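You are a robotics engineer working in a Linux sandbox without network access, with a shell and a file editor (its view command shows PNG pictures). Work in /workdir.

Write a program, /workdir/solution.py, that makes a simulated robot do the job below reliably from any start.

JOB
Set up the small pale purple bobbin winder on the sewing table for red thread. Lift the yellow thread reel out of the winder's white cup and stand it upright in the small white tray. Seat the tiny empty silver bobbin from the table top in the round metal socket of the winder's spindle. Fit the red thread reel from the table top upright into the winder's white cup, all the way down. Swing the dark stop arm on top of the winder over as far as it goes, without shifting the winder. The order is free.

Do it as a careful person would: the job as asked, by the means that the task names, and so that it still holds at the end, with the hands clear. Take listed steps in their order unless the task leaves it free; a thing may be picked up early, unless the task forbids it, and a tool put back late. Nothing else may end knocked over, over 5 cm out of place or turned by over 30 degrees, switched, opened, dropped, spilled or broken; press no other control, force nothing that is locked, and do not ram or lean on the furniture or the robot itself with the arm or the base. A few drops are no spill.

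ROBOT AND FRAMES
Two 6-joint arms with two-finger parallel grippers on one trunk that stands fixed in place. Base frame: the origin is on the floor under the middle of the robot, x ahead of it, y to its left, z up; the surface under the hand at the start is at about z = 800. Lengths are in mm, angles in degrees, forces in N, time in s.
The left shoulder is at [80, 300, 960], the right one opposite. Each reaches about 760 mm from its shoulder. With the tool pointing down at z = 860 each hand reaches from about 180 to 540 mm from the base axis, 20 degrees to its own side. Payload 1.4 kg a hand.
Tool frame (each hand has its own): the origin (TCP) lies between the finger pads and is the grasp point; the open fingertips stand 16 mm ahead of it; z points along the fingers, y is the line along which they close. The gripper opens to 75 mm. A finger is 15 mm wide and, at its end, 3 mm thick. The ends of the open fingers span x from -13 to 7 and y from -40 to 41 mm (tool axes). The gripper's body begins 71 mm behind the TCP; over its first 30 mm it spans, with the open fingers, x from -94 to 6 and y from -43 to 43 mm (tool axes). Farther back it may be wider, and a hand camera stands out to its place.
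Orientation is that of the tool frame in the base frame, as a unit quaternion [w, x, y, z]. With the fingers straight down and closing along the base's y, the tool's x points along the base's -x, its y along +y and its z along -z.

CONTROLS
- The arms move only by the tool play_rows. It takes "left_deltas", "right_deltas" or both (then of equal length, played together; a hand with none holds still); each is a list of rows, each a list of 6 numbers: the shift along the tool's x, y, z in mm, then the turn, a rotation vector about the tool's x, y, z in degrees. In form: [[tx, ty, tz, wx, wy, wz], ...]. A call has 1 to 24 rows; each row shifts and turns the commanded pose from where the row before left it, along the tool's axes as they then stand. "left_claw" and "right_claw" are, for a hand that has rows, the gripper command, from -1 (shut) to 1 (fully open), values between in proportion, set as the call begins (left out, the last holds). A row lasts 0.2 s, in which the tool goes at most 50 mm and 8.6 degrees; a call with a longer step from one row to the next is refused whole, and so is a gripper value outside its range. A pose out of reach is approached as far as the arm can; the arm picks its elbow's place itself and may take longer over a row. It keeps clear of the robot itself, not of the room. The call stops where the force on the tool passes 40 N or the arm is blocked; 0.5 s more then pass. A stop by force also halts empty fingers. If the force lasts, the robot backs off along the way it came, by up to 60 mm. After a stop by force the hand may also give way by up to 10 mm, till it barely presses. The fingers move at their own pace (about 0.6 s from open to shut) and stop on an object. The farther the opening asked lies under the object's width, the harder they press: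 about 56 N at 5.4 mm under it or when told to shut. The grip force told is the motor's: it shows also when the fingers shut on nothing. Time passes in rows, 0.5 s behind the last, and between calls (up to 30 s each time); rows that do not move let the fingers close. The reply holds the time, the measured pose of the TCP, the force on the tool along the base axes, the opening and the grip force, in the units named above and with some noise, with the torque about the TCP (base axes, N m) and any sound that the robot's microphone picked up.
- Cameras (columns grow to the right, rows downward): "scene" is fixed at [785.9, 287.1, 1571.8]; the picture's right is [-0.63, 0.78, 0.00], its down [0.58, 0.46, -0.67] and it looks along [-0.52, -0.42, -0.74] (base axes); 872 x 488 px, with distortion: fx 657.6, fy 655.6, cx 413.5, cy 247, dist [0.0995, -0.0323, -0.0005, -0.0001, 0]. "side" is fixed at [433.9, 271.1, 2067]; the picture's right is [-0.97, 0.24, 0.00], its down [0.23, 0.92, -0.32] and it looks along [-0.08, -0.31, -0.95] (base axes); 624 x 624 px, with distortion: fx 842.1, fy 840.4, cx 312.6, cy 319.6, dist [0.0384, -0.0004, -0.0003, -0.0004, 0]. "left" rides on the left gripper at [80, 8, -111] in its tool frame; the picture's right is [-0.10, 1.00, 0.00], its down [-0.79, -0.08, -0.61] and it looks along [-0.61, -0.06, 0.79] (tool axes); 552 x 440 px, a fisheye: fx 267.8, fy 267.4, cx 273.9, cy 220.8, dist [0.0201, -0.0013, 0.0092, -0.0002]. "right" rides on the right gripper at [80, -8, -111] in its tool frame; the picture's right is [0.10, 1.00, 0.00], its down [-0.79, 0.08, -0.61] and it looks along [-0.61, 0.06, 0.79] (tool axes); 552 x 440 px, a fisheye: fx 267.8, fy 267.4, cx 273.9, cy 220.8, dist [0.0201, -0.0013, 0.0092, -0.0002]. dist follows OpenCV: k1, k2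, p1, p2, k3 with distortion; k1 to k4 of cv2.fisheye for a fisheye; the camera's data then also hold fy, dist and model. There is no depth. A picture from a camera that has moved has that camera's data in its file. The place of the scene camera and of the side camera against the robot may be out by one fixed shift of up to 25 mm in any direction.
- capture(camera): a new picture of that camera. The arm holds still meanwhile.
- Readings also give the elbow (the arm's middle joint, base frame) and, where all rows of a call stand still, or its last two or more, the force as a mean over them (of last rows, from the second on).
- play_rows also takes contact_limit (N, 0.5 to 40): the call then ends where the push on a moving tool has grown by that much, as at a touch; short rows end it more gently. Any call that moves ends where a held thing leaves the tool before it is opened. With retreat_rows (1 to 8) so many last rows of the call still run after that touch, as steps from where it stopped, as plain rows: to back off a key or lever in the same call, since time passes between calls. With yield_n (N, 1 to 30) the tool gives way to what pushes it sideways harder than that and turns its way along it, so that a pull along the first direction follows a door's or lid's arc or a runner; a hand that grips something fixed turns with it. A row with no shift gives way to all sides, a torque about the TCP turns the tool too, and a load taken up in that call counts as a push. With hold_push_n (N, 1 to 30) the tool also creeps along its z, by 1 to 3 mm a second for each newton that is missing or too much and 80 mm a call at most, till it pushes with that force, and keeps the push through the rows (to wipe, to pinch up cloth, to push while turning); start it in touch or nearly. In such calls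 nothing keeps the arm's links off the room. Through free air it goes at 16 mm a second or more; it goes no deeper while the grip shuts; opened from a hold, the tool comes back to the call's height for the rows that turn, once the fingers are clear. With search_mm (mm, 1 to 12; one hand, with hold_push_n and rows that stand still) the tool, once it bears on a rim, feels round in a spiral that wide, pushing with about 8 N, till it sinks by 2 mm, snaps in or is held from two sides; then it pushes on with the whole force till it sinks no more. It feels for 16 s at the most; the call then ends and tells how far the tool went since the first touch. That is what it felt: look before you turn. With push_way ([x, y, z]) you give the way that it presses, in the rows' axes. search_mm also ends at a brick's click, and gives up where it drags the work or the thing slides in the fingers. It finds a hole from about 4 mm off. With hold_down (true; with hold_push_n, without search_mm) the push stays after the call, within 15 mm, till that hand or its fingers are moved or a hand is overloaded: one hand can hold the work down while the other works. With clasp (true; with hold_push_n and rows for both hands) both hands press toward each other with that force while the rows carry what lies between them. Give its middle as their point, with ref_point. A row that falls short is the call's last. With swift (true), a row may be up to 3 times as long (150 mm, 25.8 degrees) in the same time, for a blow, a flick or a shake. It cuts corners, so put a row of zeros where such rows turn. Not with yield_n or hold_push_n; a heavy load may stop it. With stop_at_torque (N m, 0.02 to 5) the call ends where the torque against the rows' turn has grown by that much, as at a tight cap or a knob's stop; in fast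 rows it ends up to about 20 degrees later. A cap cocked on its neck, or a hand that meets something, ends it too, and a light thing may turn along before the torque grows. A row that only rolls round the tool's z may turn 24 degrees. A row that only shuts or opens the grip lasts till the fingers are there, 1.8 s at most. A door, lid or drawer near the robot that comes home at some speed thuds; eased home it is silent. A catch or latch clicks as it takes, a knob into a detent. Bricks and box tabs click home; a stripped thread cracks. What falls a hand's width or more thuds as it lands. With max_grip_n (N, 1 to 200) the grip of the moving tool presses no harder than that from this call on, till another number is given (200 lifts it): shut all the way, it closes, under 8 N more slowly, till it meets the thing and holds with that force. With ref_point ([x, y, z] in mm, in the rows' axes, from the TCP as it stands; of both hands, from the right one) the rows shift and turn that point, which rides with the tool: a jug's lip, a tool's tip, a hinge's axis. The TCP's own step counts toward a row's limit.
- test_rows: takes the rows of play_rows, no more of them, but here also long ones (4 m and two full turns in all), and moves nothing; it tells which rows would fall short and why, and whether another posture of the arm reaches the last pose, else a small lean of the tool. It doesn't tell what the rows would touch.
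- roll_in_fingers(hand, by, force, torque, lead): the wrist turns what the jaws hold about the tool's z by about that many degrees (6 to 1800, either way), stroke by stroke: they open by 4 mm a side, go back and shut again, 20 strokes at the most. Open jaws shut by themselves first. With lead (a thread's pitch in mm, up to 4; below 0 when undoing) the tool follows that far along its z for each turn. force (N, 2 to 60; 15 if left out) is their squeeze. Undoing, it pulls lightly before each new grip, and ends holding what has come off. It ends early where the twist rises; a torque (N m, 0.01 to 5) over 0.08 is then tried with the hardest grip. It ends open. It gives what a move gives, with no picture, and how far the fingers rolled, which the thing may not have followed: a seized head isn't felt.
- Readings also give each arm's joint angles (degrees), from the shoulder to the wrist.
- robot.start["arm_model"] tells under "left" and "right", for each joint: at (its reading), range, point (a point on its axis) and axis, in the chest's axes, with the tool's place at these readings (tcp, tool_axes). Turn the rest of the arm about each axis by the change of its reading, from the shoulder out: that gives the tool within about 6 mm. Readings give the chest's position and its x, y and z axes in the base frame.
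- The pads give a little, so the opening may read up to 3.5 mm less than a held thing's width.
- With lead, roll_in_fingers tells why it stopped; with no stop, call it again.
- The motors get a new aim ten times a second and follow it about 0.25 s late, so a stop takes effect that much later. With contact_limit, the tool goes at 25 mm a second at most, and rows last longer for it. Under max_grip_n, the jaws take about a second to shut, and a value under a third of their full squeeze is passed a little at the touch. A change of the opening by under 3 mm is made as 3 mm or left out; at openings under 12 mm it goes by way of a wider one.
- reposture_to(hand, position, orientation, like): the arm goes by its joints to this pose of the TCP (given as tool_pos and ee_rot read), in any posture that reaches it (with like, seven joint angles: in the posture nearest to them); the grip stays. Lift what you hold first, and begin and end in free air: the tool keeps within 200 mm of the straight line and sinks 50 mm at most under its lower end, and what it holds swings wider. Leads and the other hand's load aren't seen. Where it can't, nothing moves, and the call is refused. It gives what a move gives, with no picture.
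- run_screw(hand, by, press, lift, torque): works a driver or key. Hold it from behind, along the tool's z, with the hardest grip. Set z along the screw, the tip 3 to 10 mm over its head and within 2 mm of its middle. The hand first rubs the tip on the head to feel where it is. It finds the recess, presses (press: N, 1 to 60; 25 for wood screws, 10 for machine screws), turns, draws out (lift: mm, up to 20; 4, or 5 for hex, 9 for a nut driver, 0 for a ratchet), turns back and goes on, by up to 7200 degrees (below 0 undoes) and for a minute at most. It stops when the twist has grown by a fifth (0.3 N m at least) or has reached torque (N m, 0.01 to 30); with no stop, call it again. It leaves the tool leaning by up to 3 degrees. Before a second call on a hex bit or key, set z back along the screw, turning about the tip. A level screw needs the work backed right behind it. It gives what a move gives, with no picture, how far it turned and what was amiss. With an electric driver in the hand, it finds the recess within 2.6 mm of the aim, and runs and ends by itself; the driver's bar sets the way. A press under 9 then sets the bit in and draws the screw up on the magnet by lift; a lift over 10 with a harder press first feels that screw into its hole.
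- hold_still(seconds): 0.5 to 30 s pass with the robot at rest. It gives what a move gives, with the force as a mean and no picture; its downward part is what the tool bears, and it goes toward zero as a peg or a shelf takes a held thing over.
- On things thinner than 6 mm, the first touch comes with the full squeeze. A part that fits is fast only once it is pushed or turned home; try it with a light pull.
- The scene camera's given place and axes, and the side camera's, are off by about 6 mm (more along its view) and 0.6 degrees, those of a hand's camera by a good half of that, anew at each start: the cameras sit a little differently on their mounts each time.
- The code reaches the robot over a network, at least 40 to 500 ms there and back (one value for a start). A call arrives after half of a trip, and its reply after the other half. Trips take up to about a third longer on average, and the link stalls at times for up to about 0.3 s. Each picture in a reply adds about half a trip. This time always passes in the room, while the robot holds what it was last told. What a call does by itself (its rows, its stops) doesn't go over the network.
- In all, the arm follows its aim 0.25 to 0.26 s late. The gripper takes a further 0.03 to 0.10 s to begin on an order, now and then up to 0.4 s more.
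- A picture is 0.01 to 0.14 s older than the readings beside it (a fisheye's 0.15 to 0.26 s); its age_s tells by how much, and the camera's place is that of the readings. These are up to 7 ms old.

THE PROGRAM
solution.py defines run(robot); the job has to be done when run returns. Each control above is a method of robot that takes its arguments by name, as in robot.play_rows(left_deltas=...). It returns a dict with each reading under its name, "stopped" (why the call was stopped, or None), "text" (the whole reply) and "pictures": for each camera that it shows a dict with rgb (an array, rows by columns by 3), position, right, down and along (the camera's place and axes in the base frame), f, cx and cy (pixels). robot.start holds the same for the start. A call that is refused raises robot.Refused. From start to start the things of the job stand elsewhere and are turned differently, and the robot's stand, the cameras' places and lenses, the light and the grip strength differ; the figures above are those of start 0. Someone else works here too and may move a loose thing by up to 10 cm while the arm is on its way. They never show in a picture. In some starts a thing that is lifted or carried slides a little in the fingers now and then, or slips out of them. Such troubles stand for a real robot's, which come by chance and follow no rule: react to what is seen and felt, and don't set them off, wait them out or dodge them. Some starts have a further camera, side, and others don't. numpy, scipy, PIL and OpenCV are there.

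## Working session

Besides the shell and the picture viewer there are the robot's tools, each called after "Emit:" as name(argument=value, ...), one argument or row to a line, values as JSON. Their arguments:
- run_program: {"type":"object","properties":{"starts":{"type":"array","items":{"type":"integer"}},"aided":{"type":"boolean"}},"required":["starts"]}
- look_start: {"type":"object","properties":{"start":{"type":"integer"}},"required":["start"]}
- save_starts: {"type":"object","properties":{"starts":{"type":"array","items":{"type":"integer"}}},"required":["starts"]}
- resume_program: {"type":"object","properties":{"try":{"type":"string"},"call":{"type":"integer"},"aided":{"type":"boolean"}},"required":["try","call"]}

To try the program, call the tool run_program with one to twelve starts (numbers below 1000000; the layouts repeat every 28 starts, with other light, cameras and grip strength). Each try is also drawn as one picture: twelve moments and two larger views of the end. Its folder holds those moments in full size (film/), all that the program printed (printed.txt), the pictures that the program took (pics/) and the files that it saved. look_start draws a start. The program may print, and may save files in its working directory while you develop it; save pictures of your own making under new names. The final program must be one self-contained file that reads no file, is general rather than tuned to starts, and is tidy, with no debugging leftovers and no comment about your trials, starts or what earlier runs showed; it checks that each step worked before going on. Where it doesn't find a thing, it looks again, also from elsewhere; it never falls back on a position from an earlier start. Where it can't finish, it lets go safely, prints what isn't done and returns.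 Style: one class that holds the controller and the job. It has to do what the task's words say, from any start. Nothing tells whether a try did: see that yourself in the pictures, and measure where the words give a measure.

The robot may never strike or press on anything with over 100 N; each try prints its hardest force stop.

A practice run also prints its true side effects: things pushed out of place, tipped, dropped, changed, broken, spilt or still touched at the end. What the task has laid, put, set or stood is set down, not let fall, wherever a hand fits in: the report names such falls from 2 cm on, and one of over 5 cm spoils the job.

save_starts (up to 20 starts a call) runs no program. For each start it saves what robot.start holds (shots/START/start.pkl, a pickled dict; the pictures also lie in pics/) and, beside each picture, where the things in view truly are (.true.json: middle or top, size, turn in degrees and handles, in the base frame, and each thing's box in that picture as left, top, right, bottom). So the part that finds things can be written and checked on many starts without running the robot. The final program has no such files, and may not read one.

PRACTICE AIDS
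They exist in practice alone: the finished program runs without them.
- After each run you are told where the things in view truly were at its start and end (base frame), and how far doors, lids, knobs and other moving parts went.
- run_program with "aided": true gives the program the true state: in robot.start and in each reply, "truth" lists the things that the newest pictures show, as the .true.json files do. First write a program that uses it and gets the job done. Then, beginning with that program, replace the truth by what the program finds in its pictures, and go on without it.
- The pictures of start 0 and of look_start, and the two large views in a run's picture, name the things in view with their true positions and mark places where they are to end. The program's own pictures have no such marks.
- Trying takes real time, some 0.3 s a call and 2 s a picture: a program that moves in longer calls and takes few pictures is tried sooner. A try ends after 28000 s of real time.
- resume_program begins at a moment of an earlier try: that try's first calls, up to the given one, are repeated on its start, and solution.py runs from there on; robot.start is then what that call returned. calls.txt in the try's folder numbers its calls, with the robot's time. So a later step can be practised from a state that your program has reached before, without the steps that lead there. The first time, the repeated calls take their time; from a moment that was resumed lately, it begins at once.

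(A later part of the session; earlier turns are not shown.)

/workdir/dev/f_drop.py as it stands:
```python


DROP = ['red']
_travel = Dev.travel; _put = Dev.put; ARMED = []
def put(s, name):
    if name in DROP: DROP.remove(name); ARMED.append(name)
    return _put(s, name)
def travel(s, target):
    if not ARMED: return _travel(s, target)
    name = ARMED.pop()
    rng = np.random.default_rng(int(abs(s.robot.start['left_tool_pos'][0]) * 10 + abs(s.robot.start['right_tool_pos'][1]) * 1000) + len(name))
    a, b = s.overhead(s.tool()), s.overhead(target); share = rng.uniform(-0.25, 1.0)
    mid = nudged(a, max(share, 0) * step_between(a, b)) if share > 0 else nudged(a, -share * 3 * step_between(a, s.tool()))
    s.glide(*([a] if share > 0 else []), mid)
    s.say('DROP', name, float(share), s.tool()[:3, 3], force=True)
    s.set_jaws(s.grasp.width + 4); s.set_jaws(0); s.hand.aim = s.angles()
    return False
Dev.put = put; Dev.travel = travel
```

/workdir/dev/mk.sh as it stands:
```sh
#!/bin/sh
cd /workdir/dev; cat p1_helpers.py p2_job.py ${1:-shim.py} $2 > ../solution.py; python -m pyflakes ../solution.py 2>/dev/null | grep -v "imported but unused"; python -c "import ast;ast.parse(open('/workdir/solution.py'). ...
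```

Emit:
run_program(
  starts=[29,30,31,33],
  aided=true,
)

```text
start 29: the program ran to its end; ended at 297 s after 252 calls; force stops 0; side effects: none; picture: runs/019_start29/film.png
truly, at the start (base frame, mm): thread reel middle [590.0, -35.0, 883.0], turned 90.0 degrees; bobbin tray top [420.0, -110.0, 803.0], turned 90.0 degrees; empty bobbin middle [562.0, 32.0, 806.0], turned -93.0 degrees; winder spindle top [590.0, -110.0, 858.0], turned -90.0 degrees; thread reel middle [580.0, -342.0, 828.0], turned 19.0 degrees; winder reel cup top [590.0, -35.0, 855.0], turned -90.0 degrees; bobbin winder stop arm middle [580.0, -153.0, 867.0], turned to 0.0 degrees (shut 0.0, open 25.0); sewing machine power switch middle [535.0, 190.0, 832.0], turned to -0.0 degrees (shut 0.0, open 24.0); wound bobbin middle [575.0, 350.0, 866.0], turned 90.0 degrees; bobbin winder power switch middle [520.0, -145.0, 829.0], turned to -0.0 degrees (shut 0.0, open 24.0); bobbin tray middle [420.0, -110.0, 807.0], turned 90.0 degrees; sewing machine stitch dial middle [590.0, 210.0, 940.0], turned to -60.0 degrees (shut -60.0, open 60.0); sewing machine middle [642.0, 378.0, 953.0], turned -90.0 degrees; sewing machine speed dial middle [590.0, 205.0, 1040.0], turned to -60.0 degrees (shut -60.0, open 60.0); bobbin winder spindle middle [590.0, -110.0, 858.0], turned to -0.0 degrees (shut 0.0, open 360.0); sewing machine start key middle [598.0, 480.0, 975.0], slid to -0.0 (shut 0.0, open 3.0)
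truly, at the end (base frame, mm): thread reel middle [424.0, -108.0, 832.0], turned 91.0 degrees; bobbin tray top [420.0, -110.0, 803.0], turned 90.0 degrees; empty bobbin middle [591.0, -109.0, 864.0], turned -58.0 degrees; winder spindle top [590.0, -110.0, 858.0], turned -86.0 degrees; thread reel middle [588.0, -36.0, 883.0], turned 61.0 degrees; winder reel cup top [590.0, -35.0, 855.0], turned -90.0 degrees; bobbin winder stop arm middle [583.0, -141.0, 867.0], turned to 25.0 degrees (shut 0.0, open 25.0); bobbin tray middle [420.0, -110.0, 807.0], turned 90.0 degrees; bobbin winder power switch middle [520.0, -145.0, 829.0], turned to -0.0 degrees (shut 0.0, open 24.0); sewing machine start key middle [598.0, 480.0, 975.0], slid to -0.0 (shut 0.0, open 3.0); wound bobbin middle [575.0, 350.0, 866.0], turned 90.0 degrees; bobbin winder spindle middle [590.0, -110.0, 858.0], turned to 4.4 degrees (shut 0.0, open 360.0); bobbin winder middle [580.0, -90.0, 834.0], turned -90.0 degrees; sewing machine needle bar middle [638.0, 480.0, 917.0], slid to -0.0 (shut 0.0, open 18.0); sewing machine power switch middle [535.0, 190.0, 832.0], turned to -0.0 degrees (shut 0.0, open 24.0); sewing machine middle [642.0, 378.0, 953.0], turned -90.0 degrees
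truly, parts that move: bobbin winder stop arm turns from 0 (shut) to 25 (open) degrees: 0 at the start, 0 to 25 on the way, 25 at the end; sewing machine power switch turns from 0 (shut) to 24 (open) degrees: -0 at the start, -0 to -0 on the way, -0 at the end; bobbin winder power switch turns from 0 (shut) to 24 (open) degrees: -0 at the start, -0 to -0 on the way, -0 at the end; sewing machine stitch dial turns from -60 (shut) to 60 (open) degrees: -60 at the start, -60 to -60 on the way, -60 at the end; sewing machine speed dial turns from -60 (shut) to 60 (open) degrees: -60 at the start, -60 to -60 on the way, -60 at the end; bobbin winder spindle turns from 0 (shut) to 360 (open) degrees: -0 at the start, -0 to 5.3 on the way, 4.4 at the end; sewing machine start key slides from 0 (shut) to 3 (open) mm: -0 at the start, -0 to -0 on the way, -0 at the end; sewing machine needle bar slides from 0 (shut) to 18 (open) mm: -0 at the start, -0 to -0 on the way, -0 at the end
[105 v26 t118] DROP red 0.61 [ 584.4 -155.5  952.5]
[108 v26 t122] < put red False

start 30: the program ran to its end; ended at 265 s after 233 calls; force stops 0; side effects: none; picture: runs/019_start30/film.png
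truly, at the start (base frame, mm): thread reel middle [590.0, -35.0, 883.0], turned 90.0 degrees; bobbin tray top [420.0, -110.0, 803.0], turned 90.0 degrees; empty bobbin middle [341.0, -16.0, 806.0], turned -133.0 degrees; winder spindle top [590.0, -110.0, 858.0], turned -90.0 degrees; thread reel middle [397.0, -291.0, 828.0], turned -133.0 degrees; winder reel cup top [590.0, -35.0, 855.0], turned -90.0 degrees; bobbin winder stop arm middle [580.0, -153.0, 867.0], turned to 0.0 degrees (shut 0.0, open 25.0); sewing machine power switch middle [535.0, 190.0, 832.0], turned to -0.0 degrees (shut 0.0, open 24.0); wound bobbin middle [575.0, 350.0, 866.0], turned 90.0 degrees; bobbin winder power switch middle [520.0, -145.0, 829.0], turned to -0.0 degrees (shut 0.0, open 24.0); bobbin tray middle [420.0, -110.0, 807.0], turned 90.0 degrees; sewing machine stitch dial middle [590.0, 210.0, 940.0], turned to -60.0 degrees (shut -60.0, open 60.0); sewing machine middle [642.0, 378.0, 953.0], turned -90.0 degrees; sewing machine speed dial middle [590.0, 205.0, 1040.0], turned to -60.0 degrees (shut -60.0, open 60.0); bobbin winder spindle middle [590.0, -110.0, 858.0], turned to -0.0 degrees (shut 0.0, open 360.0); bobbin winder middle [580.0, -90.0, 834.0], turned -90.0 degrees
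truly, at the end (base frame, mm): thread reel middle [420.0, -109.0, 832.0], turned 91.0 degrees; bobbin tray top [420.0, -110.0, 803.0], turned 90.0 degrees; empty bobbin middle [590.0, -109.0, 864.0], turned -160.0 degrees; winder spindle top [590.0, -110.0, 858.0], turned -90.0 degrees; thread reel middle [588.0, -36.0, 883.0], turned -112.0 degrees; winder reel cup top [590.0, -35.0, 855.0], turned -90.0 degrees; bobbin winder stop arm middle [583.0, -141.0, 867.0], turned to 25.0 degrees (shut 0.0, open 25.0); bobbin tray middle [420.0, -110.0, 807.0], turned 90.0 degrees; bobbin winder power switch middle [520.0, -145.0, 829.0], turned to -0.0 degrees (shut 0.0, open 24.0); sewing machine start key middle [598.0, 480.0, 975.0], slid to -0.0 (shut 0.0, open 3.0); wound bobbin middle [575.0, 350.0, 866.0], turned 90.0 degrees; bobbin winder spindle middle [590.0, -110.0, 858.0], turned to 0.3 degrees (shut 0.0, open 360.0); bobbin winder middle [580.0, -90.0, 834.0], turned -90.0 degrees; sewing machine needle bar middle [638.0, 480.0, 917.0], slid to -0.0 (shut 0.0, open 18.0); sewing machine middle [642.0, 378.0, 953.0], turned -90.0 degrees; sewing machine power switch middle [535.0, 190.0, 832.0], turned to -0.0 degrees (shut 0.0, open 24.0)
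truly, parts that move: bobbin winder stop arm turns from 0 (shut) to 25 (open) degrees: 0 at the start, 0 to 25 on the way, 25 at the end; sewing machine power switch turns from 0 (shut) to 24 (open) degrees: -0 at the start, -0 to -0 on the way, -0 at the end; bobbin winder power switch turns from 0 (shut) to 24 (open) degrees: -0 at the start, -0 to -0 on the way, -0 at the end; sewing machine stitch dial turns from -60 (shut) to 60 (open) degrees: -60 at the start, -60 to -60 on the way, -60 at the end; sewing machine speed dial turns from -60 (shut) to 60 (open) degrees: -60 at the start, -60 to -60 on the way, -60 at the end; bobbin winder spindle turns from 0 (shut) to 360 (open) degrees: -0 at the start, -0.2 to 0.3 on the way, 0.3 at the end; sewing machine start key slides from 0 (shut) to 3 (open) mm: -0 at the start, -0 to -0 on the way, -0 at the end; sewing machine needle bar slides from 0 (shut) to 18 (open) mm: -0 at the start, -0 to -0 on the way, -0 at the end
[135 v36 t159] DROP red 0.8 [552.9 -80.5 951.8]
[138 v36 t163] < put red False

start 31: the program ran to its end; ended at 388 s after 265 calls; force stops 0; side effects: none; picture: runs/019_start31/film.png
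truly, at the start (base frame, mm): thread reel middle [590.0, -35.0, 883.0], turned 90.0 degrees; bobbin tray top [420.0, -110.0, 803.0], turned 90.0 degrees; empty bobbin middle [503.0, 145.0, 806.0], turned 61.0 degrees; winder spindle top [590.0, -110.0, 858.0], turned -90.0 degrees; thread reel middle [345.0, -313.0, 828.0], turned 163.0 degrees; winder reel cup top [590.0, -35.0, 855.0], turned -90.0 degrees; bobbin winder stop arm middle [580.0, -153.0, 867.0], turned to 0.0 degrees (shut 0.0, open 25.0); sewing machine power switch middle [535.0, 190.0, 832.0], turned to -0.0 degrees (shut 0.0, open 24.0); wound bobbin middle [575.0, 350.0, 866.0], turned 90.0 degrees; bobbin winder power switch middle [520.0, -145.0, 829.0], turned to -0.0 degrees (shut 0.0, open 24.0); bobbin tray middle [420.0, -110.0, 807.0], turned 90.0 degrees; sewing machine stitch dial middle [590.0, 210.0, 940.0], turned to -60.0 degrees (shut -60.0, open 60.0); sewing machine middle [642.0, 378.0, 953.0], turned -90.0 degrees; sewing machine speed dial middle [590.0, 205.0, 1040.0], turned to -60.0 degrees (shut -60.0, open 60.0); bobbin winder spindle middle [590.0, -110.0, 858.0], turned to -0.0 degrees (shut 0.0, open 360.0); sewing machine start key middle [598.0, 480.0, 975.0], slid to -0.0 (shut 0.0, open 3.0)
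truly, at the end (base frame, mm): thread reel middle [425.0, -107.0, 832.0], turned 91.0 degrees; bobbin tray top [422.0, -109.0, 803.0], turned 90.0 degrees; empty bobbin middle [591.0, -110.0, 864.0], turned 43.0 degrees; winder spindle top [590.0, -110.0, 858.0], turned -91.0 degrees; thread reel middle [588.0, -35.0, 883.0], turned -23.0 degrees; winder reel cup top [590.0, -35.0, 855.0], turned -90.0 degrees; bobbin winder stop arm middle [583.0, -141.0, 867.0], turned to 25.0 degrees (shut 0.0, open 25.0); bobbin tray middle [422.0, -109.0, 807.0], turned 90.0 degrees; bobbin winder power switch middle [520.0, -145.0, 829.0], turned to -0.0 degrees (shut 0.0, open 24.0); wound bobbin middle [575.0, 350.0, 866.0], turned 90.0 degrees; sewing machine start key middle [598.0, 480.0, 975.0], slid to -0.0 (shut 0.0, open 3.0); bobbin winder spindle middle [590.0, -110.0, 858.0], turned to -1.2 degrees (shut 0.0, open 360.0); bobbin winder middle [580.0, -90.0, 834.0], turned -90.0 degrees; sewing machine power switch middle [535.0, 190.0, 832.0], turned to -0.0 degrees (shut 0.0, open 24.0); sewing machine needle bar middle [638.0, 480.0, 917.0], slid to -0.0 (shut 0.0, open 18.0); sewing machine stitch dial middle [590.0, 210.0, 940.0], turned to -60.0 degrees (shut -60.0, open 60.0)
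truly, parts that move: bobbin winder stop arm turns from 0 (shut) to 25 (open) degrees: 0 at the start, 0 to 25 on the way, 25 at the end; sewing machine power switch turns from 0 (shut) to 24 (open) degrees: -0 at the start, -0 to -0 on the way, -0 at the end; bobbin winder power switch turns from 0 (shut) to 24 (open) degrees: -0 at the start, -0 to -0 on the way, -0 at the end; sewing machine stitch dial turns from -60 (shut) to 60 (open) degrees: -60 at the start, -60 to -60 on the way, -60 at the end; sewing machine speed dial turns from -60 (shut) to 60 (open) degrees: -60 at the start, -60 to -60 on the way, -60 at the end; bobbin winder spindle turns from 0 (shut) to 360 (open) degrees: -0 at the start, -8.1 to -0 on the way, -1.2 at the end; sewing machine start key slides from 0 (shut) to 3 (open) mm: -0 at the start, -0 to -0 on the way, -0 at the end; sewing machine needle bar slides from 0 (shut) to 18 (open) mm: -0 at the start, -0 to -0 on the way, -0 at the end
[113 v28 t162] DROP red 0.97 [579.3 -48.2 951.5]
[116 v28 t167] < put red False

start 33: the program ran to its end; ended at 262 s after 191 calls; force stops 0; side effects: none; picture: runs/019_start33/film.png
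truly, at the start (base frame, mm): thread reel middle [540.0, -35.0, 883.0], turned 90.0 degrees; bobbin tray top [370.0, -110.0, 803.0], turned 90.0 degrees; empty bobbin middle [440.0, -57.0, 806.0], turned -75.0 degrees; winder spindle top [540.0, -110.0, 858.0], turned -90.0 degrees; thread reel middle [392.0, -244.0, 828.0], turned -64.0 degrees; winder reel cup top [540.0, -35.0, 855.0], turned -90.0 degrees; bobbin winder stop arm middle [530.0, -153.0, 867.0], turned to 0.0 degrees (shut 0.0, open 25.0); wound bobbin middle [525.0, 350.0, 866.0], turned 90.0 degrees; sewing machine power switch middle [485.0, 190.0, 832.0], turned to -0.0 degrees (shut 0.0, open 24.0); sewing machine stitch dial middle [540.0, 210.0, 940.0], turned to -60.0 degrees (shut -60.0, open 60.0); bobbin winder power switch middle [470.0, -145.0, 829.0], turned to -0.0 degrees (shut 0.0, open 24.0); bobbin tray middle [370.0, -110.0, 807.0], turned 90.0 degrees; sewing machine middle [592.0, 378.0, 953.0], turned -90.0 degrees; sewing machine speed dial middle [540.0, 205.0, 1040.0], turned to -60.0 degrees (shut -60.0, open 60.0); bobbin winder spindle middle [540.0, -110.0, 858.0], turned to -0.0 degrees (shut 0.0, open 360.0); sewing machine start key middle [548.0, 480.0, 975.0], slid to -0.0 (shut 0.0, open 3.0)
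truly, at the end (base frame, mm): thread reel middle [375.0, -108.0, 832.0], turned 93.0 degrees; bobbin tray top [372.0, -109.0, 803.0], turned 90.0 degrees; empty bobbin middle [541.0, -110.0, 864.0], turned -86.0 degrees; winder spindle top [540.0, -110.0, 858.0], turned -87.0 degrees; thread reel middle [538.0, -36.0, 883.0], turned -45.0 degrees; winder reel cup top [540.0, -35.0, 855.0], turned -90.0 degrees; bobbin winder stop arm middle [533.0, -141.0, 867.0], turned to 25.0 degrees (shut 0.0, open 25.0); bobbin winder power switch middle [470.0, -145.0, 829.0], turned to -0.0 degrees (shut 0.0, open 24.0); bobbin tray middle [372.0, -109.0, 807.0], turned 90.0 degrees; sewing machine start key middle [548.0, 480.0, 975.0], slid to -0.0 (shut 0.0, open 3.0); wound bobbin middle [525.0, 350.0, 866.0], turned 90.0 degrees; bobbin winder spindle middle [540.0, -110.0, 858.0], turned to 3.5 degrees (shut 0.0, open 360.0); sewing machine needle bar middle [588.0, 480.0, 917.0], slid to -0.0 (shut 0.0, open 18.0); bobbin winder middle [530.0, -90.0, 834.0], turned -90.0 degrees; sewing machine middle [592.0, 378.0, 953.0], turned -90.0 degrees; sewing machine presser foot middle [606.0, 520.0, 914.0], slid to 11.9 (shut 0.0, open 12.0)
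truly, parts that move: bobbin winder stop arm turns from 0 (shut) to 25 (open) degrees: 0 at the start, 0 to 25 on the way, 25 at the end; sewing machine power switch turns from 0 (shut) to 24 (open) degrees: -0 at the start, -0 to -0 on the way, -0 at the end; sewing machine stitch dial turns from -60 (shut) to 60 (open) degrees: -60 at the start, -60 to -60 on the way, -60 at the end; bobbin winder power switch turns from 0 (shut) to 24 (open) degrees: -0 at the start, -0 to -0 on the way, -0 at the end; sewing machine speed dial turns from -60 (shut) to 60 (open) degrees: -60 at the start, -60 to -60 on the way, -60 at the end; bobbin winder spindle turns from 0 (shut) to 360 (open) degrees: -0 at the start, -0 to 4.8 on the way, 3.5 at the end; sewing machine start key slides from 0 (shut) to 3 (open) mm: -0 at the start, -0 to -0 on the way, -0 at the end; sewing machine needle bar slides from 0 (shut) to 18 (open) mm: -0 at the start, -0 to -0 on the way, -0 at the end
[108 v29 t149] DROP red -0.21 [ 394.3 -241.8  902.9]
[111 v29 t155] < put red False
```

```bash
cd /workdir/dev; for s in 29 30 31 33; do echo "== $s"; sed -n '/DROP/,/< put red True/p' ../runs/019_start$s/say.txt | grep -v -E '\] (>|track winder)' | sed -E 's/ +/ /g; s/\[ /[/g' | cut -c1-120; done
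```

```text
== 29
[105 v26 t118] DROP red 0.61 [584.4 -155.5 952.5]
[108 v26 t122] < put red False
[108 v26 t122] < free_hand None
[110 v27 t123] spot red [587.1 -276.3 813.6] lean 90 0.94 44 234
[113 v28 t127] spot red [587.5 -278.4 813.3] lean 90 0.94 64 218
[113 v28 t127] < find red True
[113 v28 t127] resting red angle 128 [380. -300. 814.3] lean 90
[119 v29 t136] track red True [584.7 -274.9 813. ] [-2.8 3.4 -0.3] (0.82, 61) lean 91 
[131 v29 t149] settle 12 [0.8 -0.3 -0.1 -0.1 -0. -0.1] True
[133 v30 t150] track red True [584.5 -277.4 814.1] [-0.2 -2.5 1.1] (0.66, 49) lean 91 
[138 v31 t154] track red True [584.6 -279.2 814.1] [0. -3. 0.5] (0.65, 48) lean 91 
[140 v31 t157] < pick red True
[140 v31 t157] resting red angle 128 [380. -300. 814.3] lean 90
[147 v31 t176] < release None
[147 v31 t176] < free_hand None
[147 v31 t176] < move_out red True
[147 v31 t176] < free_hand None
[147 v31 t176] resting red angle 55 [384.9 -279.7 827.6] lean 10
[152 v32 t187] track red True [378.6 -323. 811.6] [-1.4 5. -2.7] (0.81, 55) lean 90 
[156 v33 t191] track red True [378.7 -323.2 811.9] [0.1 -0.4 -0.9] (0.75, 51) lean 90 
[158 v34 t192] track red True [378.8 -323. 812.1] [0.1 0. -0.3] (0.74, 50) lean 89 
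[160 v34 t195] < pick red True
[160 v34 t195] resting red angle 55 [384.9 -279.7 827.6] lean 10
[168 v34 t210] < release None
[168 v34 t210] < free_hand None
[168 v34 t210] < move_out red True
[168 v34 t210] < free_hand None
[168 v34 t210] plan red right (4, 38)
[172 v35 t214] track red True [378.9 -283.5 799.7] [-1.1 -3.5 -0.3] (0.78, 58) lean 0 
[176 v36 t218] track red True [378.7 -283.2 799.9] [-0.1 0.3 0.1] (0.84, 62) lean 0 
[178 v37 t219] track red True [378.6 -283.2 800. ] [-0.1 0.1 0.1] (0.82, 61) lean 0 
[180 v37 t223] < pick red True
[182 v38 t224] held red w 25.7 [0.5 -0. -0. ] (0.76, 39) tip [-1.6 0. 28.7]
[185 v39 t228] held red w 25.4 [-0.2 0.3 -0.5] (0.68, 34) tip [-1.2 0. 28.4]
[194 v39 t238] settle 9 [-0.2 -0.2 -1. -0.5 0.3 -0.1] True
[202 v41 t247] < release None
[202 v41 t247] < put red True
== 30
[135 v36 t159] DROP red 0.8 [552.9 -80.5 951.8]
[138 v36 t163] < put red False
[138 v36 t163] < free_hand None
[140 v37 t164] spot red [560.7 -77.4 855.7] lean 0 0.84 62 197
[143 v38 t167] spot red [561.5 -79.5 855.4] lean 0 0.8 59 194
[143 v38 t167] < find red True
[143 v38 t167] plan red right (24, 38)
[149 v39 t174] track red True [561.4 -80.3 856.3] [-0. -0.7 0.9] (0.85, 63) lean 0 
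[156 v39 t182] settle 7 [0.4 -0.8 -0.2 -0.1 0.1 -0.2] True
[158 v40 t183] track red True [560.9 -80.3 856.4] [-0.7 -0.1 0.3] (0.73, 54) lean 0 
[160 v41 t184] track red True [561. -80.2 856.2] [-0.4 -0. 0.1] (0.73, 54) lean 0 
[162 v41 t188] < pick red True
[164 v42 t189] held red w 25.3 [0.8 1. -1. ] (0.55, 27) tip [-0.3 -0. 29.2]
[167 v43 t192] held red w 25.3 [-0.3 0.6 -1. ] (0.73, 36) tip [0.5 -0. 28.6]
[178 v43 t205] settle 11 [-0.3 0.4 -0.2 -0.1 0.1 -0. ] True
[185 v45 t212] < release None
[185 v45 t212] < put red True
== 31
[113 v28 t162] DROP red 0.97 [579.3 -48.2 951.5]
[116 v28 t167] < put red False
[116 v28 t167] < free_hand None
[118 v29 t168] spot red [602.7 -38.4 854.4] lean 0 0.45 33 207
[121 v30 t171] spot red none
[124 v31 t177] spot red none
[127 v32 t181] spot red [552.4 -111.9 868.7] lean 90 0.67 44 338
[130 v33 t186] spot red [555.8 -109.2 869. ] lean 90 0.87 58 172
[130 v33 t186] < find red True
[130 v33 t186] resting red angle 128 [380. -240. 814.3] lean 90
[134 v34 t194] track red True [554.3 -111.1 869.1] [-1.5 -1.8 0.1] (0.68, 50) lean 90 
[139 v35 t201] track red True [554.4 -111.4 869.4] [0.1 -0.3 0.3] (0.59, 44) lean 90 
[142 v36 t203] track red True [554.6 -110.9 869.4] [0.3 0.4 0. ] (0.61, 45) lean 89 
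[144 v36 t208] < pick red True
[144 v36 t208] resting red angle 128 [380. -240. 814.3] lean 90
[150 v36 t222] < release None
[150 v36 t222] < free_hand None
[150 v36 t222] < move_out red True
[150 v36 t222] < free_hand None
[150 v36 t222] resting red angle 55 [384.8 -239.1 827.6] lean 10
[155 v37 t234] track red True [388.2 -219.8 808.5] [-5.8 -4.1 -5.8] (0.87, 59) lean 89 
[161 v38 t242] track red True [388.1 -219.6 808. ] [0.2 0.5 -3.3] (0.84, 57) lean 88 
[164 v39 t245] track red True [388.2 -219.5 807.9] [0.2 0.3 -1.3] (0.74, 50) lean 88 
[166 v39 t250] < pick red True
[166 v39 t250] resting red angle 55 [384.8 -239.1 827.6] lean 10
[173 v39 t267] < release None
[173 v39 t267] < free_hand None
[173 v39 t267] < move_out red True
[173 v39 t267] < free_hand None
[173 v39 t267] plan red right (11, 38)
[177 v40 t272] track red True [376.3 -241.2 800. ] [-3.7 -1.2 0. ] (0.78, 58) lean 0 
[180 v41 t276] track red True [376.1 -242.3 799.9] [-0.1 -1.2 -0.1] (0.77, 57) lean 0 
[184 v42 t280] track red True [375.7 -240.9 800.2] [-0.8 0.9 0.5] (0.76, 56) lean 0 
[186 v42 t285] < pick red True
[188 v43 t286] held red w 25.4 [0.2 0.2 -0.3] (0.69, 35) tip [-1.6 0. 28.6]
[191 v44 t292] held red w 25.4 [-0.4 0.4 -0.6] (0.66, 33) tip [-0.9 -0. 28.3]
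[198 v44 t302] settle 7 [-0.4 0.3 0.4 -0.1 0.2 -0. ] True
[215 v49 t320] < release None
[215 v49 t320] < put red True
== 33
[108 v29 t149] DROP red -0.21 [394.3 -241.8 902.9]
[111 v29 t155] < put red False
[111 v29 t155] < free_hand None
[113 v30 t156] spot red [402.3 -243.4 799.4] lean 0 0.78 58 236
[116 v31 t159] spot red [402. -244.6 799.5] lean 0 0.82 61 238
[116 v31 t159] < find red True
[116 v31 t159] plan red right (9, 38)
[120 v32 t165] track red True [402.4 -244.7 798.7] [0.4 -0.1 -0.8] (0.77, 57) lean 0 
[123 v33 t169] track red True [401.8 -244.6 799.3] [-0.4 0.1 0.4] (0.84, 62) lean 0 
[125 v34 t171] track red True [402. -244.6 799.2] [0.1 0. -0. ] (0.78, 58) lean 0 
[127 v34 t175] < pick red True
[129 v35 t177] held red w 25.3 [-0.1 0.2 -0.4] (0.82, 41) tip [0.1 -0. 29.9]
[132 v36 t182] held red w 25.3 [-0.3 0.4 -0.4] (0.72, 36) tip [0.6 -0. 29.5]
[141 v38 t196] < release None
[141 v38 t196] < put red True
```

```bash
cd /workdir/dev; cp p1_helpers.py p1_v019.py; cp p2_job.py p2_v019.py; sed -i "s/^DROP = .*/DROP = ['bobbin', 'yellow']/" f_drop.py; ./mk.sh shim.py f_drop.py
```

```text
(no output)
```

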